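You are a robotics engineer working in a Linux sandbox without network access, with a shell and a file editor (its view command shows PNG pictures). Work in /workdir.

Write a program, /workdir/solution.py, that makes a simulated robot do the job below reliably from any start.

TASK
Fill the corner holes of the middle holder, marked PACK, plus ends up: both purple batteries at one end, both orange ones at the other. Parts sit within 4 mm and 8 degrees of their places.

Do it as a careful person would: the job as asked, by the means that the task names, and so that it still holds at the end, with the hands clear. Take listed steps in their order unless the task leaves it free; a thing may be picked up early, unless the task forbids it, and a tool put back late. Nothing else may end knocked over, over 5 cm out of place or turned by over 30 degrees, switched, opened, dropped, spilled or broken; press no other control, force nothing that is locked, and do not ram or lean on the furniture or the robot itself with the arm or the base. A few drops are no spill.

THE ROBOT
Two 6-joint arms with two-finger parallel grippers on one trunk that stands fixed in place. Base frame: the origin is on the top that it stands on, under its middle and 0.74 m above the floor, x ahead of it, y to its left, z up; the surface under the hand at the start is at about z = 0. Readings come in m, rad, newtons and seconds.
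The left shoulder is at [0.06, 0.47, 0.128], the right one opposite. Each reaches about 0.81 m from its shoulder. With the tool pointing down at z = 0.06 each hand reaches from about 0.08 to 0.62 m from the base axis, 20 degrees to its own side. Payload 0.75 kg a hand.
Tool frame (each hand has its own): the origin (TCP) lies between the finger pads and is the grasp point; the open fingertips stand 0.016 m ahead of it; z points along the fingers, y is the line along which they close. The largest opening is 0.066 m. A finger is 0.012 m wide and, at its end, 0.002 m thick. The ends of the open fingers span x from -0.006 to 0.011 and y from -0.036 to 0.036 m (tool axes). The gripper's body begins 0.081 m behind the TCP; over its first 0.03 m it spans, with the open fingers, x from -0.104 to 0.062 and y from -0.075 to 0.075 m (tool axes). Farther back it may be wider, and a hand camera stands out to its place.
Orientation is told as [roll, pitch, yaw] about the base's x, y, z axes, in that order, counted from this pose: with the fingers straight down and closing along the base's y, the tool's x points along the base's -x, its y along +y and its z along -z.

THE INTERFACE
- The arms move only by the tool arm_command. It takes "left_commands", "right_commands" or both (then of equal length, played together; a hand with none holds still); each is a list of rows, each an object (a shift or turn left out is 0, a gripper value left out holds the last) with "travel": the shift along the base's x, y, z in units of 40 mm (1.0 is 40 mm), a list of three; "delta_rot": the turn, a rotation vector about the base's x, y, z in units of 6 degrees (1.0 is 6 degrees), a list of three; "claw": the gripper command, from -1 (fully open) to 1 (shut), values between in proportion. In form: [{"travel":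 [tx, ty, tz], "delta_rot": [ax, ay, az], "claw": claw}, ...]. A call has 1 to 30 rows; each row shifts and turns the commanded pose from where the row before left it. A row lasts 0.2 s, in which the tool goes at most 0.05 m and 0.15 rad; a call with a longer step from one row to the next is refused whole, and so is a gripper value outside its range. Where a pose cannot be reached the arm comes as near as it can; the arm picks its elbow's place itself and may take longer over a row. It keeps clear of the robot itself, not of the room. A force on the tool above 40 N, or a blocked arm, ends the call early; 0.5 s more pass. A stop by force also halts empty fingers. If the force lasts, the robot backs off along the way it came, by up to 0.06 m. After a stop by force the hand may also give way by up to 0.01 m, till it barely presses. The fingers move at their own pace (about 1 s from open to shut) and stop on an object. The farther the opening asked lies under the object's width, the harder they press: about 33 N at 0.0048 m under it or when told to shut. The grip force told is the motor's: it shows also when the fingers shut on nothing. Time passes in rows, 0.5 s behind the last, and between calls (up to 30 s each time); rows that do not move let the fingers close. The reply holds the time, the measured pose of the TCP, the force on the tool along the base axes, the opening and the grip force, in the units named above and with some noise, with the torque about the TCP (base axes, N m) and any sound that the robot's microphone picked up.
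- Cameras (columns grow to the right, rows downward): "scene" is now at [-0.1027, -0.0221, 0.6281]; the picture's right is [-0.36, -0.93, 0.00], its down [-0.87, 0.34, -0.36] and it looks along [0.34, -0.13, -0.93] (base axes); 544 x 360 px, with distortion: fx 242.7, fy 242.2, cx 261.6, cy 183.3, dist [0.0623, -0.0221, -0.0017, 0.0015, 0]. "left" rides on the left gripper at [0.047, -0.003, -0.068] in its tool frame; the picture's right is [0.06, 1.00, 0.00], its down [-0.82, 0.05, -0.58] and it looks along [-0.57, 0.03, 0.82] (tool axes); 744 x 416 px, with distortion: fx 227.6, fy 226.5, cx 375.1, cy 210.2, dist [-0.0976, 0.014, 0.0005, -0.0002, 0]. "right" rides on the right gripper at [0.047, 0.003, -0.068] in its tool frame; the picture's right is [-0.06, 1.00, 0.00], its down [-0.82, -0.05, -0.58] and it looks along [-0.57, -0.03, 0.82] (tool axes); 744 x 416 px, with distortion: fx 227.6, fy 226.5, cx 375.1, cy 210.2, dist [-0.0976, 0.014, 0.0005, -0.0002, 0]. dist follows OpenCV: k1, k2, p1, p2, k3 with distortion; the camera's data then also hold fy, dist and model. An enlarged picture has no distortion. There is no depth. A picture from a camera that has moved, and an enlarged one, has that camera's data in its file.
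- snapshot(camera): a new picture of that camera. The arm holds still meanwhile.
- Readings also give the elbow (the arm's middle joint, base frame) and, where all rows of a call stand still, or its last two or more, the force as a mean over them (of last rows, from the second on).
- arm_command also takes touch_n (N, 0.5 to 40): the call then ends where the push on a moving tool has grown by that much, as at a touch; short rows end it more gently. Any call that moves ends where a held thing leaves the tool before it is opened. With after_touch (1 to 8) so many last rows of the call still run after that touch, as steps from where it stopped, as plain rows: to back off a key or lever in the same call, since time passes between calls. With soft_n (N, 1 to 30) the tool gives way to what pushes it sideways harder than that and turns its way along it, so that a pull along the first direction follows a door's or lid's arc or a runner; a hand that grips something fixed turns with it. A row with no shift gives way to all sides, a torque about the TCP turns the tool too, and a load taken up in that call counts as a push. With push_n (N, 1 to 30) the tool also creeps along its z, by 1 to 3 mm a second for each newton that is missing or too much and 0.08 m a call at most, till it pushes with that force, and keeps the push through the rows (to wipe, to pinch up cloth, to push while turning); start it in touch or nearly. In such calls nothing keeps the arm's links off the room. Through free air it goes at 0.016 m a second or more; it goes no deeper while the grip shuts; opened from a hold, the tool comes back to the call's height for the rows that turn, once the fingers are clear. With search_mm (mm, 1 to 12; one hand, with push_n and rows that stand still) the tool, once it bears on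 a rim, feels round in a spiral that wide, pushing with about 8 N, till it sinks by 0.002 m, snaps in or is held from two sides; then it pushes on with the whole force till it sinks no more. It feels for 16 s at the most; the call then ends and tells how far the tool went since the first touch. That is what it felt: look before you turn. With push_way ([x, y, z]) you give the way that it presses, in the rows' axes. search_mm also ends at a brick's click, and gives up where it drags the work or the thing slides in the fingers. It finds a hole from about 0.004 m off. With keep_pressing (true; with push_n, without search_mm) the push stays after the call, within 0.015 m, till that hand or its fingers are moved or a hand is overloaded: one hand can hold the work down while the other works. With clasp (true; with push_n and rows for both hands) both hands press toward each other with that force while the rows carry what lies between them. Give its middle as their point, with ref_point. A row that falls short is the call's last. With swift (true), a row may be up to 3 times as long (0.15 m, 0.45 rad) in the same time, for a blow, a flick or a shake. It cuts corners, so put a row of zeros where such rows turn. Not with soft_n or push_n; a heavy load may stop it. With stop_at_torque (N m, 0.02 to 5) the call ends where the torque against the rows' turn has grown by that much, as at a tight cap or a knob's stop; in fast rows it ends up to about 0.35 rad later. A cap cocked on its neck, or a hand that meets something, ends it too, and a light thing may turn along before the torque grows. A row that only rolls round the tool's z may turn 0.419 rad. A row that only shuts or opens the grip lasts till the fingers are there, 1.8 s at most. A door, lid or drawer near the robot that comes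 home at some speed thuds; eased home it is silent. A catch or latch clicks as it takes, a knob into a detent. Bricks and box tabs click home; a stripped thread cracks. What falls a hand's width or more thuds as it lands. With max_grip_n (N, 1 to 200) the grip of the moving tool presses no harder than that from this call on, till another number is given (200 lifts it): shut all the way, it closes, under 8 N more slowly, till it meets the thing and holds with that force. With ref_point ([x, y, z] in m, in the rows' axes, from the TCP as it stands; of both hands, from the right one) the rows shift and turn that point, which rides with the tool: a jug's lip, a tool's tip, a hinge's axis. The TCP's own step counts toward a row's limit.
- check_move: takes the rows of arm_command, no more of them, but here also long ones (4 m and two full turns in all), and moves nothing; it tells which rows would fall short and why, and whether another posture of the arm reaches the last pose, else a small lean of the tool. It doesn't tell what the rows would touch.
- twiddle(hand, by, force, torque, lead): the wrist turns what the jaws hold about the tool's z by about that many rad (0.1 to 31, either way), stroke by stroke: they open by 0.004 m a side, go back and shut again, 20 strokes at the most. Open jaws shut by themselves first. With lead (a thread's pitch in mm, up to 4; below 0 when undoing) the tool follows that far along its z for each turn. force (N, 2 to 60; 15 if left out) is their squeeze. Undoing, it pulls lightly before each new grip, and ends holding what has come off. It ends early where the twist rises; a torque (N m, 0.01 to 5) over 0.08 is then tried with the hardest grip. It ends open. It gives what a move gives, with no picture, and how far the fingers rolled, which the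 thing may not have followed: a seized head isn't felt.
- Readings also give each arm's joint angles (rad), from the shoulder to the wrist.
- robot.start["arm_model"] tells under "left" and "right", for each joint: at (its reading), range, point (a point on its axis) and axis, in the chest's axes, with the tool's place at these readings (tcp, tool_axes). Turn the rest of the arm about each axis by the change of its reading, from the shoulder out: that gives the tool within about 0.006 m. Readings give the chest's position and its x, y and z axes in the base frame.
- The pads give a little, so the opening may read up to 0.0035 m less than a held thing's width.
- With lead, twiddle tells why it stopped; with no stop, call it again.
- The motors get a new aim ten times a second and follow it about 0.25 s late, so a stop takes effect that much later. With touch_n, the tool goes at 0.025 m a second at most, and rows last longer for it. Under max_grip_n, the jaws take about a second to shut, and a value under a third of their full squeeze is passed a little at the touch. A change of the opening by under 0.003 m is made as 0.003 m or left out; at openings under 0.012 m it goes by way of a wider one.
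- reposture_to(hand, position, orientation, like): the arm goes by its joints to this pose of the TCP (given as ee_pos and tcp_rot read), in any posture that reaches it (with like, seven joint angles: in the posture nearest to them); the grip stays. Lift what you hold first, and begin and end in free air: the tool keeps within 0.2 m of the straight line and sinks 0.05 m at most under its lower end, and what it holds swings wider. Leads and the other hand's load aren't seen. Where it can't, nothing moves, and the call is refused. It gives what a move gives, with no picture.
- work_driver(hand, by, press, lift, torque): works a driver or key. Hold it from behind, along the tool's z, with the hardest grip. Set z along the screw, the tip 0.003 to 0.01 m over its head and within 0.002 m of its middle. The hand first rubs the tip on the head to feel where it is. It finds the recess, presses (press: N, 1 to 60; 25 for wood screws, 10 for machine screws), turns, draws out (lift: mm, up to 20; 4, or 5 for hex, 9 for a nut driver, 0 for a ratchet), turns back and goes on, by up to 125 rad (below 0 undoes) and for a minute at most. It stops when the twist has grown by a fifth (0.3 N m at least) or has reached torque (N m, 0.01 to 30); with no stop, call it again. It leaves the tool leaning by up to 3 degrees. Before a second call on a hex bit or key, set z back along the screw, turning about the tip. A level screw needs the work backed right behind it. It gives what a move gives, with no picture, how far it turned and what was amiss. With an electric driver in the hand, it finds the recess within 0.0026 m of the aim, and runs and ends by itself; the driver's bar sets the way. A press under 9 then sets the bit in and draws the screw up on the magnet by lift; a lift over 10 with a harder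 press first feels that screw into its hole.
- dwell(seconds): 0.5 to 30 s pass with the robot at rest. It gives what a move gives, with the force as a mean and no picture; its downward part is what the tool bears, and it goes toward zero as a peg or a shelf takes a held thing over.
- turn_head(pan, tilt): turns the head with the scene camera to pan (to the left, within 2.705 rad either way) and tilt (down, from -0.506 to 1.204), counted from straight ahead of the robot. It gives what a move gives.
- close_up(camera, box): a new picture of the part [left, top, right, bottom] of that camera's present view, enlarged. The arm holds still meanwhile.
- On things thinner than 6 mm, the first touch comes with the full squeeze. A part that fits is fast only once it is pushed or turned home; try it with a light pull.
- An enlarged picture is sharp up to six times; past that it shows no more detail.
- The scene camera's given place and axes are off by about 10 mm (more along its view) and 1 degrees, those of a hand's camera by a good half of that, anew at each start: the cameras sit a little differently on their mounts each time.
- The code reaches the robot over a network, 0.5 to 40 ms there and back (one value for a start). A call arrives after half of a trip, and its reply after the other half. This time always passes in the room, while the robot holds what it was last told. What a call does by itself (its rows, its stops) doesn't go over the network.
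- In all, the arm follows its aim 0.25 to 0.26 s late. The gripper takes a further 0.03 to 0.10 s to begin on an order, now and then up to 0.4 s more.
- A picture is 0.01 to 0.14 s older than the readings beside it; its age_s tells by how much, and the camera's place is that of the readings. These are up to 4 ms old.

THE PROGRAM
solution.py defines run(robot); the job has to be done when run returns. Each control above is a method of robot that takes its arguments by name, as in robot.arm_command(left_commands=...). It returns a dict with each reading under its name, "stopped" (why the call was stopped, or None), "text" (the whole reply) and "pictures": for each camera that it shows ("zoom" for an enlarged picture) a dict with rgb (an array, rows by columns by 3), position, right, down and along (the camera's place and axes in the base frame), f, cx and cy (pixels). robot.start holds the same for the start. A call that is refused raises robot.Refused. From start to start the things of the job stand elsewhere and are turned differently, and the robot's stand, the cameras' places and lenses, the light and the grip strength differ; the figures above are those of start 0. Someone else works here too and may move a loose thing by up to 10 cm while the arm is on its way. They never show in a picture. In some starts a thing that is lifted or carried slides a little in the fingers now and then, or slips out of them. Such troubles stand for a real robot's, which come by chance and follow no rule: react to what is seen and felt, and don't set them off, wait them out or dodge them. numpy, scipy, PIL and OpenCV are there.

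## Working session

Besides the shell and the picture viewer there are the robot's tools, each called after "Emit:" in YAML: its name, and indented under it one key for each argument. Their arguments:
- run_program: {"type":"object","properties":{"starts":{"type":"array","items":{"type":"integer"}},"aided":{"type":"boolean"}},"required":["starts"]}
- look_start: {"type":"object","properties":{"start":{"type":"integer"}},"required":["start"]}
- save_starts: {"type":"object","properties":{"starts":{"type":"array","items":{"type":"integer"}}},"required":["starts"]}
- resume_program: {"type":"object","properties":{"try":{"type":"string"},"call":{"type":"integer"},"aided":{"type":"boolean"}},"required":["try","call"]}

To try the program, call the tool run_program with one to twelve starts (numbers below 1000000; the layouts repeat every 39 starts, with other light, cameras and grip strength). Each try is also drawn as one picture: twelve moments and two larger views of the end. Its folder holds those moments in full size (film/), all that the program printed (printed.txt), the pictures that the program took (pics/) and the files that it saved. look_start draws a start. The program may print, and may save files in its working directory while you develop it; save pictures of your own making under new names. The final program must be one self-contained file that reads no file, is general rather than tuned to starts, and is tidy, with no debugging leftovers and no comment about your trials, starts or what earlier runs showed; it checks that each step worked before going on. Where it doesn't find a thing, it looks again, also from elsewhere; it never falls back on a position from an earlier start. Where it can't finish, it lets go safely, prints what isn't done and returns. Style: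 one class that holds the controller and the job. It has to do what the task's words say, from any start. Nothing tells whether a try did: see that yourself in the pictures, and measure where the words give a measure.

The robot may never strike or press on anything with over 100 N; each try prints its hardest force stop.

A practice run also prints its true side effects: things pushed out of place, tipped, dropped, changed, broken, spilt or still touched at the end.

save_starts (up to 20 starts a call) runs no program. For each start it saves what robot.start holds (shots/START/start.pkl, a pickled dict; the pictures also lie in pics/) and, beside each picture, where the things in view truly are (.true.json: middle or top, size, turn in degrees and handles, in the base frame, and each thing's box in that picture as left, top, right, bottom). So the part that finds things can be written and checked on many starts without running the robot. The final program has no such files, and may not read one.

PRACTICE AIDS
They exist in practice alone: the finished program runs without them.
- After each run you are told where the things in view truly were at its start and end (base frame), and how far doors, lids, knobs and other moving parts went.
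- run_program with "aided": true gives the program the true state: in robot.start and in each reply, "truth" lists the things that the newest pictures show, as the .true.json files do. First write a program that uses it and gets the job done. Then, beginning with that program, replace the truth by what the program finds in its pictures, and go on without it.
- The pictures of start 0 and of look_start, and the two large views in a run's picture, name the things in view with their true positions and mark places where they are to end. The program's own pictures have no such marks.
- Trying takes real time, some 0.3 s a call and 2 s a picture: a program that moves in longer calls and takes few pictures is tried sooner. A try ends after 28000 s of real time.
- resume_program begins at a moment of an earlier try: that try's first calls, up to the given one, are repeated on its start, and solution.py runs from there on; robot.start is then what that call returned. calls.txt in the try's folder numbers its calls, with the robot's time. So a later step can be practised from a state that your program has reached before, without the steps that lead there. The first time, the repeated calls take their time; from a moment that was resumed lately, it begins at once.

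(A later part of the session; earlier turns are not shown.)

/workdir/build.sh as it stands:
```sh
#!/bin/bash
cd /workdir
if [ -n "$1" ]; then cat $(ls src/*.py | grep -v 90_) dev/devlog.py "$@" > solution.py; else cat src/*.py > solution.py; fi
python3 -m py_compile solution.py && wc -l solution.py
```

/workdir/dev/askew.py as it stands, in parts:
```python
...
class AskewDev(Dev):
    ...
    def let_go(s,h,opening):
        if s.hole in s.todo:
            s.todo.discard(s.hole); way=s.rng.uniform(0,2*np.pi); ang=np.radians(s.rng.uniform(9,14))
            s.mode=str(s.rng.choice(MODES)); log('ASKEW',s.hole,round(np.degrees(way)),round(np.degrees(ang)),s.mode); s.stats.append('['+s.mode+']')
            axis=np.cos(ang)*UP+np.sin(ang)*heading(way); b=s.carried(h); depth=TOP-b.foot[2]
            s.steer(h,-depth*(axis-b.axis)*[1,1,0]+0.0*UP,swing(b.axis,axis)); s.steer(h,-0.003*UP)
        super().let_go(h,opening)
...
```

```bash
cd /workdir && time python3 /tmp/c2b.py 2>&1 | tail -30; sed -i 's/uniform(9,14)/uniform(13,19)/; s/^SEED=2; MODES=.*/SEED=3; MODES=["now","round","final","pull"]/' dev/askew.py && ./build.sh dev/askew.py
```

```text
035_start23480/pics/311_zoom.png 5 purple False lean 3.5 score 0.88 pack 1.00 True
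035_start23720/pics/198_zoom.png 4 purple False lean 2.1 score 0.46 pack 1.00 True
035_start23760/pics/176_zoom.png 4 purple False lean 1.1 score 0.44 pack 0.99 True
036_start24280/pics/244_zoom.png 5 purple False lean 1.7 score 0.46 pack 0.71 False
037_start24400/pics/231_zoom.png 5 purple False lean 2.1 score 0.37 pack 0.70 False
037_start24480/pics/178_zoom.png 5 purple False lean 3.3 score 0.82 pack 0.99 True
037_start24520/pics/189_zoom.png 5 purple False lean 4.2 score 0.82 pack 1.00 True
037_start24600/pics/200_zoom.png 5 purple False lean 3.4 score 0.67 pack 0.97 True
038_start24840/pics/242_zoom.png 5 purple False lean 1.9 score 0.44 pack 0.72 False
038_start27340/pics/166_zoom.png 1 orange False lean 17.2 score 0.44 pack 0.97 True
038_start27340/pics/184_zoom.png 1 orange False lean 7.9 score 0.82 pack 0.98 True
038_start27340/pics/199_zoom.png 1 orange False lean 8.3 score 0.85 pack 0.98 True
038_start27340/pics/215_zoom.png 1 orange False lean 7.6 score 0.91 pack 0.98 True
038_start27340/pics/244_zoom.png 1 orange False lean 6.9 score 0.93 pack 1.00 True
038_start27340/pics/269_zoom.png 1 orange False lean 7.8 score 0.84 pack 0.98 True
038_start27340/pics/291_zoom.png 1 orange False lean 8.1 score 0.87 pack 0.99 True
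038_start27620/pics/243_zoom.png 5 purple False lean 2.2 score 0.41 pack 0.70 False
041_start31/pics/159_zoom.png 4 purple False lean 10.1 score 0.47 pack 0.59 True
042_start20/pics/111_zoom.png 5 purple False lean 10.9 score 0.31 pack 0.99 True
042_start20/pics/313_zoom.png 0 orange False lean 16.2 score 0.42 pack 0.69 True
042_start20/pics/313_zoom.png 1 orange False lean 1.3 score 0.49 pack 0.69 True
042_start20/pics/453_zoom.png 0 orange False lean 17.4 score 0.78 pack 0.93 True
042_start20/pics/523_zoom.png 0 orange False lean 18.5 score 0.94 pack 0.62 True
042_start20/pics/766_zoom.png 0 orange False lean 16.6 score 0.82 pack 0.96 True
042_start20/pics/974_zoom.png 0 orange False lean 16.6 score 0.93 pack 0.58 True
042_start20/pics/1147_zoom.png 0 orange False lean 15.4 score 0.86 pack 0.96 True
042_start20/pics/1284_zoom.png 0 orange False lean 15.1 score 0.89 pack 0.63 True
563 0.8767457978128328
0 398 lean pct [ 1.    2.31 16.23 18.49] score [0.06 0.37 0.62 0.85] mean [-0.13  0.08 -0.34] sd [0.25 0.41 0.33]
1 158 lean pct [1.65 3.21 5.15 5.72] score [0.62 0.63 0.74 0.87] mean [ 0.02 -0.   -0.44] sd [0.38 0.39 0.32]
1802 solution.py
real	8m14.214s
user	8m3.032s
sys	0m2.421s
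```

Emit:
run_program:
  starts: [20,33,16,9]
  aided: true

```text
start 20: the program ran to its end; ended at 292 s after 319 calls; force stops 0; side effects: none; picture: runs/043_start20/film.png
truly, at the start (base frame, m): purple battery middle [0.111, -0.068, 0.056], turned -70.0 degrees; purple battery middle [0.222, -0.15, 0.025], turned 20.0 degrees; orange battery middle [0.037, 0.26, 0.025], turned 140.0 degrees; orange battery middle [0.13, 0.098, 0.025], turned -95.0 degrees; small stock bin middle [0.5, 0.23, 0.035], turned -93.0 degrees; small stock bin middle [0.5, 0.37, 0.035], turned -88.0 degrees; pack holder middle [0.11, -0.05, 0.015], turned -90.0 degrees; lithium rack middle [0.11, 0.21, 0.015], turned -90.0 degrees; alkaline rack middle [0.11, -0.31, 0.015], turned -90.0 degrees
truly, at the end (base frame, m): purple battery middle [0.127, -0.075, 0.028], turned -73.0 degrees; purple battery middle [0.097, -0.076, 0.028], turned 16.0 degrees; orange battery middle [0.127, -0.016, 0.028], turned 134.0 degrees; orange battery middle [0.097, -0.015, 0.028], turned -99.0 degrees; small stock bin middle [0.5, 0.37, 0.035], turned -88.0 degrees; alkaline rack middle [0.11, -0.31, 0.015], turned -90.0 degrees; small stock bin middle [0.5, 0.23, 0.035], turned -93.0 degrees; lithium rack middle [0.11, 0.21, 0.015], turned -90.0 degrees
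Done: all four corner holes of PACK hold their batteries, plus ends up.
+[now]R+[final]+[pull]!!R+[now]R {'harness': 1, "the right camera's view does not agree with the arm's readings": 1} Fmax 14

start 33: the program ran to its end; ended at 388 s after 419 calls; force stops 0; side effects: none; picture: runs/043_start33/film.png
truly, at the start (base frame, m): purple battery middle [0.111, 0.032, 0.056], turned -70.0 degrees; purple battery middle [0.04, -0.153, 0.025], turned -177.0 degrees; orange battery middle [0.242, 0.133, 0.025], turned 30.0 degrees; orange battery middle [0.173, 0.004, 0.025], turned -94.0 degrees; small stock bin middle [0.5, 0.33, 0.035], turned -93.0 degrees; lithium rack middle [0.11, 0.31, 0.015], turned -90.0 degrees; small stock bin middle [0.5, 0.47, 0.035], turned -88.0 degrees; alkaline rack middle [0.11, -0.21, 0.015], turned -90.0 degrees; pack holder middle [0.11, 0.05, 0.015], turned -90.0 degrees
truly, at the end (base frame, m): purple battery middle [0.118, 0.023, 0.028], turned -65.0 degrees; purple battery middle [0.088, 0.025, 0.028], turned 175.0 degrees; orange battery middle [0.12, 0.083, 0.028], turned 30.0 degrees; orange battery middle [0.091, 0.084, 0.028], turned -94.0 degrees; small stock bin middle [0.5, 0.47, 0.035], turned -88.0 degrees; small stock bin middle [0.5, 0.33, 0.035], turned -93.0 degrees; lithium rack middle [0.11, 0.31, 0.015], turned -90.0 degrees; alkaline rack middle [0.11, -0.21, 0.015], turned -90.0 degrees
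Done: all four corner holes of PACK hold their batteries, plus ends up.
+[pull]!++[pull]!!+R+[now]+[now]R {'harness': 2, 'lost sight of the purple battery': 1} Fmax 13

start 16: the program ran to its end; ended at 252 s after 280 calls; force stops 0; side effects: none; picture: runs/043_start16/film.png
truly, at the start (base frame, m): purple battery middle [0.111, -0.018, 0.056], turned -70.0 degrees; purple battery middle [0.03, -0.231, 0.025], turned -93.0 degrees; orange battery middle [0.213, 0.216, 0.025], turned -130.0 degrees; orange battery middle [0.033, 0.218, 0.025], turned 6.0 degrees; pack holder middle [0.11, 0.0, 0.015], turned -90.0 degrees; alkaline rack middle [0.11, -0.26, 0.015], turned -90.0 degrees; lithium rack middle [0.11, 0.26, 0.015], turned -90.0 degrees; small stock bin middle [0.5, 0.28, 0.035], turned -93.0 degrees; small stock bin middle [0.5, 0.42, 0.035], turned -88.0 degrees
truly, at the end (base frame, m): purple battery middle [0.116, -0.029, 0.028], turned -62.0 degrees; purple battery middle [0.086, -0.029, 0.028], turned -96.0 degrees; orange battery middle [0.116, 0.032, 0.028], turned -135.0 degrees; orange battery middle [0.086, 0.031, 0.028], turned 9.0 degrees; small stock bin middle [0.5, 0.42, 0.035], turned -88.0 degrees; small stock bin middle [0.5, 0.28, 0.035], turned -93.0 degrees; lithium rack middle [0.11, 0.26, 0.015], turned -90.0 degrees; alkaline rack middle [0.11, -0.26, 0.015], turned -90.0 degrees
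Done: all four corner holes of PACK hold their batteries, plus ends up.
+[final]+[now]+[now]R+[round]!R {'harness': 1} Fmax 11

start 9: the program ran to its end; ended at 301 s after 328 calls; force stops 0; side effects: none; picture: runs/043_start9/film.png
truly, at the start (base frame, m): purple battery middle [0.111, 0.032, 0.056], turned -70.0 degrees; purple battery middle [0.189, -0.18, 0.025], turned 122.0 degrees; orange battery middle [0.104, 0.213, 0.025], turned -50.0 degrees; orange battery middle [0.008, 0.234, 0.025], turned -7.0 degrees; lithium rack middle [0.11, 0.31, 0.015], turned -90.0 degrees; small stock bin middle [0.5, 0.47, 0.035], turned -88.0 degrees; small stock bin middle [0.5, 0.33, 0.035], turned -93.0 degrees; alkaline rack middle [0.11, -0.21, 0.015], turned -90.0 degrees
truly, at the end (base frame, m): purple battery middle [0.126, 0.026, 0.028], turned -75.0 degrees; purple battery middle [0.095, 0.026, 0.028], turned 122.0 degrees; orange battery middle [0.125, 0.086, 0.028], turned -53.0 degrees; orange battery middle [0.094, 0.086, 0.028], turned -7.0 degrees; small stock bin middle [0.5, 0.47, 0.035], turned -88.0 degrees; small stock bin middle [0.5, 0.33, 0.035], turned -93.0 degrees; lithium rack middle [0.11, 0.31, 0.015], turned -90.0 degrees; alkaline rack middle [0.11, -0.21, 0.015], turned -90.0 degrees
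Done: all four corner holes of PACK hold their batteries, plus ends up.
+[round]!R+[round]!+[pull]!++[final] {'harness': 3} Fmax 12
```

```bash
cd /workdir; for s in 20 33 16 9; do echo == $s; grep -i "tilt\|TRUE\|ASKEW\|lean" runs/043_start$s/log.txt | cut -c1-220 | tail -12; done; sed -n 1,200p dev/devlog.py | head -90
```

```text
== 20
  thread True
ASKEW 5 212 13 now
  seated 5 #80 lean 11.4 to -148 score 0.81 pack 0.86 true [('o', 12)]
  sight #81 oSh [ 99.3 -14.   28.2] 0.99 in tool [ 0.5  3.7 70.3] lean [-0.1 -1.1 -0. ] dz -5.0
  sight #82 oSh [ 99.8 -13.9  28.2] 0.97 in tool [-3.   0.7 52.2] lean [-0.3 -1.5 -0. ] dz -5.2
  sight #83 oSh [100.5 -13.5  28.2] 0.85 in tool [-3.7  0.6 21.3] lean [-0.4 -1.2 -0. ] dz -4.2
  seated 5 #86 lean 1.2 to 61 score 0.86 pack 0.86 true [('o', 0)]
  pack #88 [118.6 -47.3] 92.9 1.00 lean [ 1.4  2.  -0. ] dz -1.0 {0: 'p', 1: 'p', 4: 'o', 5: 'o'} {0, 1, 4, 5} SH {0: [1.0, 0.0], 1: [1.0, 0.0], 4: [0.0, 1.0], 5: [0.0, 1.0]}
  seated 0 #89 lean 1.6 to -21 score 0.85 pack 0.99 true [('p', 0)]
  seated 1 #90 lean 0.7 to 11 score 0.82 pack 0.99 true [('p', 0)]
  seated 4 #91 lean 0.8 to 4 score 0.84 pack 0.99 true [('o', 0)]
  seated 5 #92 lean 0.7 to -89 score 0.93 pack 1.00 true [('o', 0)]
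== 33
  thread True
ASKEW 5 58 16 now
  seated 5 #114 lean 15.7 to 67 score 0.78 pack 0.89 true [('o', 15)]
  sight #115 oSh [79.1 65.9 28.8] 0.78 in tool [ 0.2 -6.4 68.6] lean [3.6 0.8 0. ] dz 0.1
  sight #116 oSh [78.  65.7 28.8] 0.86 in tool [ 2.3 -1.9 49.9] lean [3.7 0.8 0. ] dz -0.5
  sight #117 oSh [78.2 66.  28.8] 0.71 in tool [ 0.3 -3.1 24.1] lean [2.9 1.2 0. ] dz 0.0
  seated 5 #121 lean 0.6 to -14 score 0.91 pack 0.91 true []
  pack #123 [96.5 36.6] 92.4 1.00 lean [ 3.9  1.7 -0. ] dz -0.2 {0: 'p', 1: 'p', 4: 'o', 5: 'o'} {0, 1, 4, 5} SH {0: [1.0, 0.0], 1: [0.99, 0.0], 4: [0.0, 1.0], 5: [0.0, 1.0]}
  seated 0 #124 lean 0.1 to -149 score 0.69 pack 0.99 true [('p', 0)]
  seated 1 #125 lean 0.4 to -36 score 0.71 pack 1.00 true []
  seated 4 #126 lean 0.8 to -92 score 0.72 pack 0.99 true []
  seated 5 #127 lean 1.0 to -109 score 1.00 pack 0.99 true []
== 16
ASKEW 5 247 16 round
  found #67 oSh [92.6 25.  28.3] 0.79 lean [-1.1  4.4  0.1] dz 2.8 []
  seated 5 #68 lean 11.3 to -108 score 0.79 pack 0.93 true [('o', 12)]
  sight #69 oSh [91.3 30.1 28.3] 0.89 in tool [-1.7  3.1 70.9] lean [-0.1  5.5  0.1] dz 3.1
  sight #70 oSh [91.1 29.5 28.3] 0.95 in tool [ 0.4  2.5 48.5] lean [-1.2  4.8  0. ] dz 1.9
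  sight #71 oSh [91.7 29.9 28.3] 0.78 in tool [-2.   2.1 23.6] lean [-0.9  4.9  0.1] dz 2.2
  seated 5 #74 lean 1.3 to -3 score 0.88 pack 0.90 true [('o', 0)]
  pack #76 [105.4  -2.6] 89.8 1.00 lean [-0.8  4.5  0.1] dz 2.3 {0: 'p', 1: 'p', 4: 'o', 5: 'o'} {0, 1, 4, 5} SH {0: [1.0, 0.0], 1: [1.0, 0.0], 4: [0.02, 0.97], 5: [0.0, 1.0]}
  seated 0 #77 lean 1.4 to -54 score 0.89 pack 0.98 true [('p', 0)]
  seated 1 #78 lean 0.3 to 5 score 0.68 pack 0.99 true [('p', 0)]
  seated 4 #79 lean 1.4 to 1 score 0.77 pack 0.98 true [('o', 0)]
  seated 5 #80 lean 1.0 to -68 score 0.81 pack 0.98 true [('o', 0)]
== 9
  sight #77 oS [ 14.  232.7  25.2] 0.91 in tool [-0.1  1.3 69.7] lean [-0.1  0.7 -0. ] dz -0.1
  sight #78 oS [ 13.9 233.   25.2] 0.92 in tool [ 1.8  1.  51.3] lean [-0.1  0.8 -0. ] dz -0.4
  sight #79 oS [ 13.4 233.   25.2] 0.84 in tool [-0.9  0.7 23.3] lean [ 0.   0.5 -0. ] dz 0.1
  held #80 True [-0.9  0.6 47.9] [-0.1 -0.9] 0.83 0.0129
  pack #81 [114.6  59.3] 87.8 1.00 lean [-0.2  1.3 -0. ] dz -1.2 {0: 'p', 1: 'p', 4: 'o', 5: None} {0, 1, 4} SH {0: [0.98, 0.0], 1: [1.0, 0.0], 4: [0.0, 1.0], 5: [0.0, 0.0]}
  thread True
ASKEW 5 14 15 final
  pack #89 [114.3  57.7] 89.2 1.00 lean [-0.3  1.3 -0. ] dz -1.3 {0: 'p', 1: 'p', 4: 'o', 5: 'o'} {0, 1, 4, 5} SH {0: [0.98, 0.0], 1: [1.0, 0.0], 4: [0.0, 1.0], 5: [0.0, 1.0]}
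  seated 0 #90 lean 1.8 to -53 score 0.78 pack 0.98 true [('p', 0)]
  seated 1 #91 lean 0.9 to -49 score 0.73 pack 0.98 true [('p', 0)]
  seated 4 #92 lean 1.3 to -43 score 0.75 pack 0.98 true [('o', 0)]
  seated 5 #93 lean 1.1 to -74 score 0.84 pack 0.98 true [('o', 0)]


import time, traceback, builtins, pickle
np.set_printoptions(precision=1,suppress=True,linewidth=200)
LOG=open('log.txt','w')
def log(*a): builtins.print(*a,file=LOG,flush=True)
def mm(v): return np.round(np.asarray(v,float)*1e3,1)
class Dev(BatteryPacker):
    ROUNDS=11
    def __init__(s,robot):
        super().__init__(robot); s.n=0; s.depth=0; s.stats=[]; s.last=None; s.notes={}
    def show(s,v,*items,tag=''):
        im=np.clip(v.rgb[...,::-1],0,255).astype(np.uint8).copy()
        for vv,seg in items:
            for q in edge_frame(vv,seg)[0]:
                if abs(q).max()<5000: cv2.circle(im,tuple(np.int32(q*16).tolist()),8,(0,255,0),-1,cv2.LINE_AA,4)
        cv2.putText(im,f'{s.n} {tag}',(4,16),0,0.55,(255,255,255),1)
        cv2.imwrite(f'dbg_{s.n:03d}.jpg',im); s.n+=1; return f'#{s.n-1}'
    def sb(s,b,v=None): v=v or b.view; return v,battery_outline(v.eye,b.foot,b.axis,b.hidden)
    def look(s,*a): s.last=super().look(*a); return s.last
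    def tell(s,b): return f"{b.colour[0]}{'S' if is_upright(b) else 'L'}{'h' if b.hidden else ''} {mm(middle_of(b))} {getattr(b,'score',0):.2f}"
    def st(s,h): return f"lean {np.degrees(rotvec_of(h.lean))} dz {h.offset[2]*1e3:.1f}"
    def balance(s,c,v):
        super().balance(c,v)
        if c=='scene': s.plan=v
    def survey(s):
        try: super().survey()
        finally:
            log(f"== t {s.reading['t']:.0f} survey",s.show(s.plan,*[s.sb(b,s.plan) for b in s.batteries]),[(mm(h.xy).tolist(),round(np.degrees(h.yaw))) for h in s.holders],[s.tell(b) for b in s.batteries],len(s.clutter),s.filled)
    def inspect(s,h,b):
        log('inspect',h.name,s.tell(b))
        b=super().inspect(h,b); log('  found',s.show(b.view,s.sb(b),tag='inspect'),s.tell(b),s.st(h),[s.tell(o) for o in s.batteries]); return b
    def sight(s,h,b,*a,**k):
        g=b
        try: b=super().sight(h,b,*a,**k); p,R=s.pose(h)
        finally:
            if not is_upright(g) or b is g or b.score<.7: pickle.dump((vars(s.last)|{'rgb':np.clip(s.last.rgb,0,255).astype(np.uint8)},g.colour,g.foot,g.axis,g.hidden),open(f'sight_{s.n:03d}.pkl','wb'))
        log('  sight',s.show(b.view,s.sb(b),tag='sight'),s.tell(b),'in tool',mm((middle_of(b)-p)@R),s.st(h)); return b
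    def approach(s,h,b,g):
        g=super().approach(h,b,g); log('  grip',g and (round(np.degrees(g.yaw)),round(np.degrees(g.tilt)),g.along,g.opening,round(s.room(s.grip_pose(b,g),g.opening)*1e3))); return g
    def check_held(s,h):
        r=super().check_held(h); v=s.from_tool(h,s.last)
        log('  held',s.show(v,s.sb(h.held,v),tag='held'),r,mm(h.held.foot),np.degrees(h.held.axis[:2]),round(getattr(h.held,'score',0),2),s.opening(h)); return r
    def view_pack(s,h):
        r=super().view_pack(h); v=s.placed(h,s.last)
        sh={k:[round(float(share_of(v,c,ring(s.foot_in(k)+SHOULDER*UP,UP,.0055))),2) for c in COLOURS] for k in CORNERS}
        log('  pack',s.show(v,(v,holder_to_base(s.pack,HOLDER_OUTLINE)),tag='pack'),mm(s.pack.xy),f'{np.degrees(s.pack.yaw):.1f} {s.hs:.2f}',s.st(h),{k:c and c[0] for k,c in r.items()},s.filled,'SH',sh); return r
    def look_around(s):
        if not s.sees_all(): log('  LOOK AROUND',[s.tell(b) for b in s.batteries],len(s.holders)); s.stats.append('L')
        super().look_around()
    def adopt(s,h,f):
        if hasattr(f,'xy'): s.hs=f.score
        return super().adopt(h,f)
    def watch(s,h,hole):
        foot,axis=super().watch(h,hole)
        t=unit(np.r_[h.shoulder-s.seat_of(hole).foot[:2],0]); F=np.array([t,np.cross(UP,t),UP]); v=s.from_tool(h,s.last)
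        log('   ',traceback.extract_stack()[-2].name[:7],s.show(v,s.sb(h.held,v),(s.placed(h,v),holder_to_base(s.pack,HOLDER_OUTLINE)),tag='watch'),'foot',mm(F@foot),'ax',np.degrees(F@axis)[:2],'H',mm(s.pack.xy),f'{np.degrees(s.pack.yaw):.1f} {s.hs:.2f}','held',mm(h.held.foot),f'{np.degrees(h.held.axis[0]):.1f} {getattr(h.held,'score',0):.2f}','F',F@np.array(s.reading[h.name+'_ft_force']))
        return foot,axis
    def thread(s,h,hole):
        r=super().thread(h,hole); s.stats.append('+' if r else '-'); log('  thread',r); return r
    def seat(s,h,hole):
        r=super().seat(h,hole); s.stats.append('' if r else 's'); return r
    def picture(s,c,box):
        r=s.robot.close_up; 
        class P:
            def __getattr__(_,k): return getattr(real,k)
            def close_up(_,**k): q=real.close_up(**k); s.truth=q.get('truth') or []; return q
        real=s.robot; s.robot=P()
        try: return super().picture(c,box)
        finally: s.robot=real
    def measure_seated(s,h,hole):
        b=super().measure_seated(h,hole); v=s.placed(h,s.last)
        tr=[(t['name'][0],t['tilt']) for t in s.truth if 'batt' in t['name'] and np.linalg.norm(np.array(t['centre'][:2])-s.foot_in(hole)[:2])<.018]
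        log('  seated',hole,s.show(v,s.sb(b or s.seat_of(hole),v),tag='seated'),b and f'lean {np.degrees(np.arccos(b.axis[2])):.1f} to {np.degrees(bearing(b.axis)):.0f} score {b.score:.2f}',f'pack {s.hs:.2f}','true',tr); return b
    def straighten(s,h,hole,b):
        s.stats.append('R'); log('  STRAIGHTEN',hole); return super().straighten(h,hole,b)
    def set_down(s,h):
        s.stats.append('D'); t=time.time()
        try: return super().set_down(h)
        finally: log('  set_down',mm(s.pose(h)[0]),np.degrees(h.joints).round(),round(time.time()-t))
    def lower_to_touch(s,h,most):
        s.tr=[]
        try: return super().lower_to_touch(h,most)
        finally: log('  touch',' '.join(s.tr)); s.tr=None
    def send(s,h,aims):
        try: return super().send(h,aims)
        finally:
            f=s.reading[h.name+'_ft_force']; s.fmax=max(getattr(s,'fmax',0),round(float(np.linalg.norm(f))))
            if np.linalg.norm(f)>20: log('  FORCE',f,[q.name for q in traceback.extract_stack()][-7:-1])
            if getattr(s,'tr',None) is not None and h.held: b=s.carried(h); s.tr.append(f"{(body_of(b)[:,2].min())*1e3:.0f}:{f[2]}")
```

```bash
cd /workdir && ./build.sh && cp -r src /tmp/src_044 && awk 'length>120' solution.py | wc -l; grep -n "^class \|open(\|truth\|pickle\|imwrite\|TODO\|debug" solution.py; python3 -m pyflakes solution.py 2>&1 | head; sed -n 1,290p src/20_vision.py
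```

```text
1684 solution.py
0
751:class BatteryPacker:
python3.13: No module named pyflakes
# ---------------------------------------------------------------- pictures

def camera_axes(picture):
    return Rotation.from_matrix([picture[key] for key in ("right", "down", "along")]).as_matrix()


def moved(view, rotation=None, shift=0.0, about=None):
    """The same picture, its camera turned about a point and shifted."""
    rotation = np.eye(3) if rotation is None else rotation
    about = view.eye if about is None else about
    return SimpleNamespace(**{**vars(view), "axes": view.axes @ rotation.T,
                              "eye": about + rotation @ (view.eye - about) + shift})


def pixels(view, points):
    q = (np.asarray(points) - view.eye) @ view.axes.T
    return q[..., :2] / np.maximum(q[..., 2:], 1e-3) * view.f + view.centre


def on_level(view, pixel, z):
    """Where the rays through these pixels meet the level z."""
    xy = (np.asarray(pixel, float) - view.centre) / view.f
    ray = np.concatenate([xy, np.ones_like(xy[..., :1])], -1) @ view.axes
    return view.eye + ray * (z - view.eye[2]) / np.minimum(ray[..., 2:], -1e-3)


def metres_per_pixel(view, point):
    return max((point - view.eye) @ view.axes[2], 0.01) / view.f


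def sample(image, pixel):
    return map_coordinates(image, [pixel[..., 1], pixel[..., 0]], order=1, mode="nearest")


def in_picture(view, pixel, margin=0.0):
    size = np.array(view.rgb.shape[1::-1])
    return np.all((pixel >= margin) & (pixel <= size - 1 - margin), axis=-1)


def covered_by(view, covers):
    """The pixels on and next to the covers, each given as the corners of a convex body."""
    covered = np.zeros(view.rgb.shape[:2], np.uint8)
    for corners in covers:
        cv2.fillConvexPoly(covered, cv2.convexHull(np.int32(np.clip(pixels(view, corners), -2e4, 2e4))), 1)
    return cv2.dilate(covered, np.ones((9, 9)))


def in_sight(view, points, covers):
    where = pixels(view, points)
    return in_picture(view, where, 3.0) & (sample(covered_by(view, covers), where) == 0)


def plan_view(tiles, low, high, cell):
    """Pictures from one place, joined into one that looks straight down on a part of the table."""
    eye, size = tiles[0].eye, np.int32((high - low) / cell)[::-1]
    plan = SimpleNamespace(eye=eye, f=eye[2] / cell, centre=((high - eye[:2]) / cell)[::-1],
                           axes=np.array([[0.0, -1.0, 0.0], [-1.0, 0.0, 0.0], [0.0, 0.0, -1.0]]),
                           rgb=np.zeros((size[1], size[0], 3), np.float32))
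    table = on_level(plan, np.stack(np.meshgrid(np.arange(size[0]), np.arange(size[1])), -1), 0.0)
    for tile in tiles:
        where = pixels(tile, table).astype(np.float32)
        shown = in_picture(tile, where, -1.0)
        plan.rgb[shown] = cv2.remap(tile.rgb, where, None, cv2.INTER_LINEAR, borderMode=cv2.BORDER_REPLICATE)[shown]
    return plan


def brightness(view):
    return (view.rgb[..., 0] + view.rgb[..., 1]) / 2


def colour_field(view, colour):
    """High on a battery of this colour, near zero on table, wood and fingers."""
    channel = 0 if colour == "orange" else 2
    return view.rgb[..., channel] - view.rgb[..., 1] * TABLE_RGB[channel] / TABLE_RGB[1]


def chroma(view):
    """The softened red channel, and the logarithms of red and blue over green."""
    soft = cv2.GaussianBlur(view.rgb, (0, 0), 1.0) + 8.0
    return soft[..., 0], np.log(soft[..., 0] / soft[..., 1]), np.log(soft[..., 2] / soft[..., 1])


def colour_mask(view, colour):
    """The pixels of a battery's colour, without the fringes of red and blue things."""
    level, red, blue = chroma(view)
    if colour == "orange":
        mask = (red > 0.62) | ((red > 0.38) & (red + blue > -0.06) & (level > 85))
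        mask &= (blue < -0.15) & (level > 35)
    else:
        mask = (red + blue > 0.14) & (red > 0.19) & (blue > -0.22) & (red < 0.7)
        mask &= (level > 35) | ((level > 18) & (red + blue > 0.45))
    foreign = np.uint8((blue - red > 0.2) | ((red > 0.85) & (red + blue > 0.6)))
    foreign = cv2.dilate(cv2.morphologyEx(foreign, cv2.MORPH_OPEN, np.ones((5, 5))), np.ones((21, 21)))
    return mask & (foreign == 0)


def clutter(plan):
    """The places in a plan view that do not show bare table."""
    level, red, blue = chroma(plan)
    bare = (abs(red - 0.29) < 0.1) & (abs(blue + 0.25) < 0.13) & (level > 50)
    rows, columns = np.nonzero(cv2.morphologyEx(np.uint8(~bare), cv2.MORPH_OPEN, np.ones((7, 7)))[::16, ::16])
    return on_level(plan, 16 * np.c_[columns, rows], 0.0)[:, :2]


def edge_frame(view, segments):
    """Middles and unit normals, in pixels, of short 3-D segments."""
    ends = pixels(view, segments)
    along = ends[:, 1] - ends[:, 0]
    along /= np.maximum(np.linalg.norm(along, axis=1, keepdims=True), 1e-9)
    return ends.mean(1), np.c_[-along[:, 1], along[:, 0]]


def best_shift(view, field, segments, reach):
    """The shift in pixels that lays an outline best on the rising edges of a field."""
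    middle, normal = edge_frame(view, segments)
    step = max(reach / 20, 1.0)
    soft = cv2.GaussianBlur(field, (0, 0), step)
    grid = np.arange(-reach, reach + step, step)
    shifts = np.stack(np.meshgrid(grid, grid), -1).reshape(-1, 1, 2)
    rise = sample(soft, middle + shifts + step * normal) - sample(soft, middle + shifts - step * normal)
    return shifts[np.argmax((np.sign(rise) * np.sqrt(abs(rise))).sum(1)), 0]


def fit_outline(field, model, start, sigma, reaches, contrast, prior=None):
    """Fit the parameters of model(x) -> (view, segments) to the edges of a field.

    The field rises to the right of each segment. Each round looks for edges within one of
    `reaches` (pixels). Returns the parameters and which segments lie on an edge.
    """
    field = cv2.GaussianBlur(field, (0, 0), 1.0)
    x, sigma = np.array(start, float), np.asarray(sigma, float)
    prior = x.copy() if prior is None else np.asarray(prior, float)
    for reach in np.maximum(reaches, 2.5):
        view, segments = model(x)
        middle, normal = edge_frame(view, segments)
        steps = np.arange(-reach - 1.5, reach + 1.6, 0.5)
        profile = sample(field, middle[:, None] + steps[:, None] * normal[:, None])
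        rise = profile[:, 6:] - profile[:, :-6]
        steps = steps[3:-3]
        best = np.argmax(rise * np.exp(-0.7 * (steps / reach) ** 2), axis=1)
        rows = np.arange(len(best))
        for _ in range(4):
            best = np.clip(best, 1, len(steps) - 2)
            best = best + np.argmax(rise[rows[:, None], best[:, None] + [-1, 0, 1]], axis=1) - 1
        best = np.clip(best, 1, len(steps) - 2)
        before, peak, after = (rise[rows, best + k] for k in (-1, 0, 1))
        fine = 0.25 * (before - after) / np.minimum(before - 2 * peak + after, -1e-6)
        target = middle + (steps[best] + np.clip(fine, -0.5, 0.5))[:, None] * normal
        found = (peak > contrast) & in_picture(view, target, 2.0)
        spread = max(reach / 4, 0.5)

        def misses(values):
            return np.sum((edge_frame(*model(values))[0] - target) * normal, axis=1)

        miss = misses(x)
        slopes = np.stack([misses(x + 1e-3 * d) - miss for d in np.diag(sigma)], 1) * 1e3
        change = np.zeros(len(x))
        for _ in range(8):
            weight = found / (1 + ((miss + slopes @ change) / spread) ** 2) ** 2 / spread ** 2 * 0.3
            change = -np.linalg.solve(slopes.T @ (slopes * weight[:, None]) + np.eye(len(x)),
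                                      slopes.T @ (weight * miss) + (x - prior) / sigma)
        x = x + change * sigma
    return x, found & (abs(misses(x)) < 2 * spread)


def chain(points, step=None):
    """A line through the points, as segments no longer than step."""
    points = np.asarray(points, float)
    if step:
        parts = [np.linspace(a, b, int(np.ceil(np.linalg.norm(b - a) / step)), endpoint=False)
                 for a, b in zip(points, points[1:])]
        points = np.vstack(parts + [points[-1:]])
    return np.stack([points[:-1], points[1:]], 1)


# ---------------------------------------------------------------- fingers

def finger_outline(opening):
    """The edges of both fingertips as the hand camera sees them, in the tool frame."""
    near, far = np.array([0.005, opening / 2, TIP_AHEAD]), np.array([-0.005, opening / 2, TIP_AHEAD])
    outer = near + [0.0, 0.0014, 0.0]
    right = np.vstack([chain([outer, outer + 0.016 * np.array([0.21, 0.436, -1.0])], 0.0006)[2:],
                       chain([far, near], 0.0004)[3:-3],
                       chain([far + 0.016 * np.array([-0.348, 0.1, -1.0]), far], 0.0006)[:-2]])
    return np.vstack([right[:, ::-1], right * [1, -1, 1]])


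def fit_mount(view, opening):
    """How far the hand camera truly sits from its given place; view is in the tool frame."""
    outline, field = finger_outline(opening), brightness(view)
    fits = []
    for ahead in np.linspace(-0.02, 0.02, 5):
        tried = moved(view, shift=ahead * view.axes[2])
        scale = metres_per_pixel(tried, TIP_AHEAD * UP)
        shift = best_shift(tried, field, outline, 0.02 / scale)
        fits.append(fit_outline(field, lambda x: (moved(view, turn(x[3] * view.axes[2]), x[:3]), outline),
                                np.r_[np.r_[-shift * scale, ahead] @ view.axes, 0.0], [0.005] * 3 + [0.01],
                                np.array([4, 3, 2, 1, 0.6, 0.4]) * 1e-3 / scale, 6.0))
    x, on_edge = max(fits, key=lambda fit: fit[1].mean())
    return turn(x[3] * view.axes[2]), x[:3], on_edge.mean()


# ---------------------------------------------------------------- holders

def holder_marks():
    """The dark finger joints round a holder's top, as (low corner, high corner)."""
    marks = []
    for axis, spans in enumerate(([(-3, 3), (9, 15), (21, 27), (33, 45)], [(-3, 3), (9, 15), (21.2, 27.5)])):
        for low, high in spans + [(-high, -low) for low, high in spans[1:]]:
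            for side in (-1, 1):
                across = sorted([side * TOP_HALF[1 - axis], side * (TOP_HALF[1 - axis] - 0.003)])
                box = np.array([[low * 1e-3, across[0]], [high * 1e-3, across[1]]])
                marks.append(box[:, ::-1] if axis else box)
    return np.array(marks)


def is_wood(xy):
    """Which points of a holder's top show light wood."""
    marks, xy = holder_marks(), xy[..., None, :]
    return (np.all(abs(xy[..., 0, :]) < TOP_HALF, -1)
            & np.all(np.linalg.norm(xy - HOLES[:, :2], axis=-1) > HOLE_RADIUS, -1)
            & ~np.any(np.all((xy > marks[:, 0]) & (xy < marks[:, 1]), -1), -1))


def holder_outline():
    """The rims of the holes and the edges between finger joints and light wood."""
    angles = np.linspace(0, 2 * np.pi, 41)
    ring = HOLE_RADIUS * np.c_[np.cos(angles), np.sin(angles), 0 * angles]
    parts = [chain(hole + ring) for hole in HOLES]
    for (x0, y0), (x1, y1) in holder_marks():
        corners = [[x, y, TOP] for x, y in ((x0, y0), (x1, y0), (x1, y1), (x0, y1), (x0, y0))]
        for side in chain(corners):
            inset = unit(side[1] - side[0]) * 0.0006
            parts.append(chain([side[0] + inset, side[1] - inset], 0.0013))
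    segments = np.vstack(parts)
    outward = unit(np.cross(segments[:, 1] - segments[:, 0], UP))
    return segments[is_wood((segments.mean(1) + 0.0005 * outward)[:, :2])]


HOLDER_OUTLINE = holder_outline()


def seek_holders(view, middle, reach, least=0.5, apart=0.07):
    """Likely holders within reach of a point and apart from each other, best first, by matching their tops."""
    cell = 0.0015
    half = np.ceil((np.asarray(reach) + 0.06) / cell * np.ones(2)).astype(int)
    grid = np.stack(np.meshgrid(np.arange(-half[0], half[0] + 1), np.arange(-half[1], half[1] + 1)), -1)
    places = grid * cell + middle[:2]
    where = pixels(view, np.dstack([places, np.full(places.shape[:2], TOP)])).astype(np.float32)
    blur = max(0.5 * cell / metres_per_pixel(view, np.r_[middle[:2], TOP]), 0.5)
    plan = cv2.remap(cv2.GaussianBlur(np.sqrt(brightness(view)), (0, 0), blur), where, None,
                     cv2.INTER_LINEAR, borderValue=float(np.sqrt(TABLE_RGB[:2].mean())))
    plan = cv2.GaussianBlur(plan, (0, 0), 0.8) - cv2.GaussianBlur(plan, (0, 0), 7.0)
    local = np.stack(np.meshgrid(*[np.arange(-36, 37) * cell] * 2), -1)
    inside = np.all(abs(local) < TOP_HALF, -1).astype(np.float32)
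    pattern = cv2.GaussianBlur(is_wood(local).astype(np.float32), (0, 0), 1.0)
    yaws, scores = np.radians(np.arange(0, 180, 6)), []
    for yaw in yaws:
        spin = cv2.getRotationMatrix2D((36, 36), -np.degrees(yaw), 1.0)
        shape, mask = (cv2.warpAffine(image, spin, (73, 73)) for image in (pattern, inside))
        shape = (shape - (shape * mask).sum() / mask.sum()) * mask
        energy = cv2.matchTemplate(plan * plan, mask, cv2.TM_CCORR) + 0.3 * mask.sum()
        scores.append(cv2.matchTemplate(plan, shape, cv2.TM_CCORR) / np.sqrt(energy * (shape ** 2).sum()))
    score, which = np.max(scores, 0), np.argmax(scores, 0)
    holders = []
    while score.max() > least and len(holders) < 12:
        row, column = np.unravel_index(np.argmax(score), score.shape)
        holders.append(SimpleNamespace(xy=places[row + 36, column + 36], yaw=yaws[which[row, column]],
                                       score=score[row, column]))
        cv2.circle(score, (int(column), int(row)), int(apart / cell), 0, -1)
    return holders


def levelled(view, x, about):
    """The view with its lean (x[0], x[1]) and height (x[2]) put right."""
    return moved(view, turn([x[0], x[1], 0.0]), x[2] * UP, about)


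def fit_holder(view, guess, doubt, reach, covers):
    """The holder near a guess. As it stands level, it also tells the camera's lean and height."""
    about = np.r_[guess.xy, TOP]
    shown = in_sight(view, holder_to_base(guess, HOLDER_OUTLINE[:, 0]), covers)
    if shown.mean() < 0.12:
        return SimpleNamespace(score=0.0)

    def model(x):
        return levelled(view, x, about), holder_to_base(SimpleNamespace(xy=x[3:5], yaw=x[5]), HOLDER_OUTLINE[shown])

    scale = metres_per_pixel(view, about)
    reaches = np.geomspace(reach, 0.0005, 7) / scale
```

```bash
cd /workdir && sed -n 290,560p src/20_vision.py
```

```text
    reaches = np.geomspace(reach, 0.0005, 7) / scale
    x, on_edge = fit_outline(brightness(view), model, np.r_[0, 0, 0, guess.xy, guess.yaw],
                             [doubt[0], doubt[0], doubt[1], 0.01, 0.01, 0.1], reaches, 10.0)
    score = on_edge.sum() / max(len(on_edge), 0.3 * len(shown))
    return SimpleNamespace(xy=x[3:5], yaw=x[5], score=score, view=levelled(view, x, about))


# ---------------------------------------------------------------- batteries

def new_battery(colour, foot, axis, hidden=0.0, **more):
    """A battery: the middle of its minus end, the way to its plus end, and its length within a hole."""
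    return SimpleNamespace(colour=colour, foot=foot, axis=axis, hidden=hidden, **more)


def in_hole(colour, holder, hole):
    """A battery as it stands in one of a holder's holes."""
    return new_battery(colour, holder_to_base(holder, HOLES[hole]) * [1, 1, 0] + FLOOR * UP, UP, TOP - FLOOR)


def middle_of(battery):
    return battery.foot + LENGTH / 2 * battery.axis


def ends_of(battery):
    return np.array([battery.foot, battery.foot + LENGTH * battery.axis])


def is_upright(battery):
    return battery.axis[2] > 0.7


def is_askew(battery):
    return battery.axis[2] < np.cos(MOST_LEAN)


def nearest(batteries, battery, within):
    """Of these batteries, the one of the same colour that is nearest to the given one, or None."""
    def apart(other):
        return np.linalg.norm((middle_of(other) - middle_of(battery))[:2])

    return min((other for other in batteries if other.colour == battery.colour and apart(other) < within),
               key=apart, default=None)


def circle(middle, axis, radius, angles, first):
    return middle + radius * (np.outer(np.cos(angles), first) + np.outer(np.sin(angles), np.cross(axis, first)))


def ring(middle, axis, radius):
    return circle(middle, axis, radius, np.linspace(0, 2 * np.pi, 49), unit(np.cross(axis, [0.5, 0.6, 0.62])))


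def body_of(battery):
    """Points round the part of a battery that is not within a hole."""
    return np.vstack([ring(battery.foot + along * battery.axis, battery.axis, RADIUS)
                      for along in (battery.hidden, LENGTH)])


def battery_outline(eye, foot, axis, hidden=0.0):
    """The outline of a battery's coloured wrap; its first `hidden` metres are inside a hole."""
    ends = [foot + max(BODY[0], hidden) * axis, foot + BODY[1] * axis]
    aside = (eye - foot) - ((eye - foot) @ axis) * axis + 1e-9
    graze = np.arccos(min(RADIUS / np.linalg.norm(aside), 0.98))
    near, far = np.linspace(graze, -graze, 25), np.linspace(graze, 2 * np.pi - graze, 25)
    low = circle(ends[0], axis, RADIUS, near, unit(aside))
    high = circle(ends[1], axis, RADIUS, far if (eye - ends[1]) @ axis > 0 else near, unit(aside))[::-1]
    return np.vstack([chain(low), chain(np.linspace(low[-1], high[0], 33)),
                      chain(high), chain(np.linspace(high[-1], low[0], 33))])


def cap_outline(foot, axis):
    """The rim of the bare metal round the plus nub."""
    return chain(ring(foot + SHOULDER * axis, axis, CAP_RADIUS["plus"]))


def end_face(view, battery, end):
    """Middle of an end of the battery, and how squarely it faces the camera."""
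    middle = battery.foot + (SHOULDER if end == "plus" else 0.0) * battery.axis
    return middle, unit(view.eye - middle) @ battery.axis * (1 if end == "plus" else -1)


def silhouette(view, battery, corner, size):
    """A square part of the picture positive on the battery's coloured wrap, negative on its metal."""
    drawn = np.zeros((size, size), np.float32)

    def fill(points, value):
        cv2.fillPoly(drawn, [np.int32((pixels(view, points) - corner) * 16)], value, shift=4)

    fill(battery_outline(view.eye, battery.foot, battery.axis, battery.hidden)[:, 0], 1.0)
    for end, radius in CAP_RADIUS.items():
        middle, facing = end_face(view, battery, end)
        if facing > 0:
            fill(ring(middle, battery.axis, radius), 0.0)
            fill(ring(middle, battery.axis, 0.55 * radius), -3.0)
    return drawn


def share_of(view, colour, points):
    """How many of these points show the colour."""
    return sample(np.float32(colour_mask(view, colour)), pixels(view, points)).mean()


def shows_plus(battery):
    """Whether a fitted battery's plus end is where it is taken to be: only there colour rings the cap."""
    middle, facing = end_face(battery.view, battery, "plus")
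    return facing > 0.3 and share_of(battery.view, battery.colour, ring(middle, battery.axis, 0.0053)) > 0.55


def resting_poses(view, pixel, colour):
    """The ways in which a battery whose middle shows at this pixel may rest."""
    middle = on_level(view, pixel, (TOP + FLOOR + LENGTH) / 2)
    yield new_battery(colour, np.r_[middle[:2], FLOOR], UP, TOP - FLOOR)
    for level in (0.0, TOP):
        for axis in [UP] + [heading(angle) for angle in np.radians(np.arange(0, 180, 10))]:
            middle = on_level(view, pixel, level + (LENGTH / 2 if axis is UP else RADIUS))
            yield new_battery(colour, middle - LENGTH / 2 * axis, axis)


def look_alikes(view, battery):
    """The standing batteries whose plus ends would show just where this one's does."""
    pixel = pixels(view, ends_of(battery)[1])
    return [new_battery(battery.colour, on_level(view, pixel, level + LENGTH) - LENGTH * UP, UP, hidden)
            for level, hidden in ((0.0, 0.0), (FLOOR, TOP - FLOOR), (TOP, 0.0))]


def is_borne(battery, holders):
    """Whether the table or the holders would bear the battery where it is."""
    places = [base_to_holder(holder, middle_of(battery))[:2] for holder in holders]
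    if battery.hidden:
        return any(np.linalg.norm(place - HOLES[:, :2], axis=1).min() < 0.007 for place in places)
    return any(np.all(abs(place) < TOP_HALF) for place in places) == (battery.foot[2] > TOP / 2)


def explain_patch(view, mask, pixel, colour, holders):
    """The resting battery that best explains the mask round a pixel, and the pixels that it covers."""
    half = int(np.clip(0.05 / metres_per_pixel(view, on_level(view, pixel, 0.04)), 8, 200))
    corner, slide = np.int32(pixel) - half, half // 2
    evidence = cv2.warpAffine(2 * mask - 0.7, np.c_[np.eye(2), slide - corner], (2 * (half + slide),) * 2)
    tried = []
    for battery in resting_poses(view, pixel, colour):
        shape = silhouette(view, battery, corner, 2 * half)
        _, gain, _, at = cv2.minMaxLoc(cv2.matchTemplate(evidence, shape, cv2.TM_CCORR))
        shift, middle = np.array(at) - slide, middle_of(battery)
        battery.foot = battery.foot + on_level(view, pixels(view, middle) + shift, middle[2]) - middle
        battery.score = gain / (1.3 * (shape > 0).sum() + 2.1 * (shape < 0).sum() + 1)
        merit = gain * max(battery.score, 0.0) ** 0.7 * (1.0 if is_borne(battery, holders) else 0.8)
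        tried.append((merit, battery, shape, corner + shift))
    _, battery, shape, corner = max(tried, key=lambda entry: entry[0])
    covered = cv2.dilate(np.float32(shape != 0), np.ones((half // 12 * 2 + 1,) * 2))
    return battery, cv2.warpAffine(covered, np.c_[np.eye(2), corner], mask.shape[::-1]) > 0


def find_batteries(view, holders, known):
    """The resting batteries, other than the known ones, that the coloured patches of a picture show."""
    found, unknown = [], covered_by(view, [body_of(battery) for battery in known]) == 0
    for colour in COLOURS:
        mask = cv2.morphologyEx(np.uint8(colour_mask(view, colour) & unknown), cv2.MORPH_CLOSE, np.ones((3, 3)))
        mask = np.float32(cv2.morphologyEx(mask, cv2.MORPH_OPEN, np.ones((3, 3))))
        for _ in range(6):
            count, labels, stats, centres = cv2.connectedComponentsWithStats(np.uint8(mask))
            if count < 2:
                break
            patch = 1 + np.argmax(stats[1:, cv2.CC_STAT_AREA])
            battery, covered = explain_patch(view, mask, centres[patch], colour, holders)
            if battery.score > 0.33 and stats[patch, cv2.CC_STAT_AREA] < 2.5 * covered.sum():
                found.append(battery)
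                mask[covered] = 0
            else:
                mask[labels == patch] = 0
    return found


def behind_holders(eye, points, holders):
    """Which points the holders hide from an eye above them."""
    crossing = eye + (points - eye) * (eye[2] - TOP) / np.maximum(eye[2] - points[:, 2:], 1e-3)
    over = [np.all(abs(base_to_holder(holder, crossing)[:, :2]) < TOP_HALF + 0.002, axis=1) for holder in holders]
    return np.any(over, axis=0) & (points[:, 2] < TOP - 0.002)


def fit_battery(view, guess, doubt, reach, holders):
    """The resting battery near a guess, with the camera's lean and height that it tells."""
    about = middle_of(guess)
    capped = end_face(view, guess, "plus")[1] > 0.55

    def place(x):
        axis = turn(x[5] * UP) @ guess.axis
        return about + [x[3], x[4], 0.0] - LENGTH / 2 * axis, axis

    def outline(x):
        segments = battery_outline(levelled(view, x, about).eye, *place(x), guess.hidden)
        return np.vstack([segments, cap_outline(*place(x))]) if capped else segments

    shown = ~behind_holders(view.eye, outline(np.zeros(6))[:, 0], holders)
    shown |= shown.mean() < 0.5
    reaches = np.geomspace(reach, 0.0005, 7) / metres_per_pixel(view, about)
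    x, on_edge = fit_outline(colour_field(view, guess.colour), lambda x: (levelled(view, x, about), outline(x)[shown]),
                             np.zeros(6), [doubt[0], doubt[0], doubt[1], 0.01, 0.01, 0.2], reaches, 6.0)
    return new_battery(guess.colour, *place(x), guess.hidden, score=on_edge.mean() - 0.2 * (1 - shown.mean()),
                       raised=x[2], view=levelled(view, x, about))


def fit_seated(view, seat):
    """The battery in a hole, where it may lean; the view has been put right by the holder."""
    def place(x):
        axis = turn([x[0], x[1], 0.0]) @ UP
        return seat.foot + x[2:] + seat.hidden * (UP - axis), axis

    def model(x):
        return view, np.vstack([battery_outline(view.eye, *place(x), seat.hidden), cap_outline(*place(x))])

    field, sigma = colour_field(view, seat.colour), [0.15, 0.15, 0.0005, 0.0005, 0.001]
    reaches = np.geomspace(0.002, 0.0005, 6) / metres_per_pixel(view, middle_of(seat))
    fits = [fit_outline(field, model, np.r_[lean, np.zeros(3)], sigma, reaches, 6.0, np.zeros(5))
            for lean in product(np.linspace(-0.3, 0.3, 7), repeat=2) if np.hypot(*lean) < 0.37]
    x, on_edge = max(fits, key=lambda fit: fit[1].mean())
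    return new_battery(seat.colour, *place(x), seat.hidden, score=on_edge.mean(), view=view)


def turned_on_table(battery, angle):
    axis = turn(angle * UP) @ battery.axis
    return new_battery(battery.colour, middle_of(battery) - LENGTH / 2 * axis, axis, battery.hidden)


def seek_battery(view, guess, reach, holders, either_way):
    """As fit_battery, for a guess that is up to `reach` off and, if it lies, askew or the wrong way round."""
    field, fits = colour_field(view, guess.colour), []
    angles = [0] if is_upright(guess) else [0, -12, 12] + [180, 168, 192] * either_way
    for angle, raised in product(np.radians(angles), (0.0, -0.015, 0.015)):
        seen_from, tried = moved(view, shift=raised * UP), turned_on_table(guess, angle)
        for within in (reach, 0.006):
            middle = middle_of(tried)
            outline = battery_outline(seen_from.eye, tried.foot, tried.axis, tried.hidden)
            shift = best_shift(seen_from, field, outline, within / metres_per_pixel(seen_from, middle))
            tried.foot = tried.foot + on_level(seen_from, pixels(seen_from, middle) + shift, middle[2]) - middle
        fits.append(fit_battery(seen_from, tried, (0.1, 0.015), 0.014, holders))
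    return max(fits, key=lambda fit: fit.score + 0.08 * shows_plus(fit))


def shifted_in_pads(held, slid, swung):
    """A held battery after it has slid along its axis and swung between the pads (tool frame)."""
    pads, spin = PADS_AHEAD * UP, turn([0.0, swung, 0.0])
    return new_battery(held.colour, pads + spin @ (held.foot - slid * held.axis - pads), spin @ held.axis)


def fit_held(view, guess, reach, hidden=0.0):
    """The battery in the fingers; view and guess are in the tool frame."""
    sideways = unit(np.cross([0.0, 1.0, 0.0], guess.axis))
    capped = end_face(view, guess, "plus")[1] > 0.55

    def place(x):
        battery = shifted_in_pads(guess, x[0], x[1])
        axis = turn(x[4] * sideways) @ battery.axis
        return middle_of(battery) + x[2] * sideways + [0.0, x[3], 0.0] - LENGTH / 2 * axis, axis

    def outline(x):
        segments = battery_outline(view.eye, *place(x), hidden)
        return np.vstack([segments, cap_outline(*place(x))]) if capped else segments

    points = outline(np.zeros(5))[:, 0]
    shaded = (abs(points[:, 1]) > 0.0052) & (points[:, 2] < TIP_AHEAD + 0.001) & (abs(points[:, 0]) < 0.013)
    used = ~shaded & ((points - guess.foot) @ guess.axis > hidden + 1e-4)
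    reaches = np.geomspace(reach, 0.0006, 7) / metres_per_pixel(view, guess.foot)
    x, on_edge = fit_outline(colour_field(view, guess.colour), lambda x: (view, outline(x)[used]), np.zeros(5),
                             [reach, 30 * reach, 0.2 * reach, 0.0004, 0.015], reaches, 3.0)
    return new_battery(guess.colour, *place(x), hidden, score=on_edge.mean(), view=view)
```

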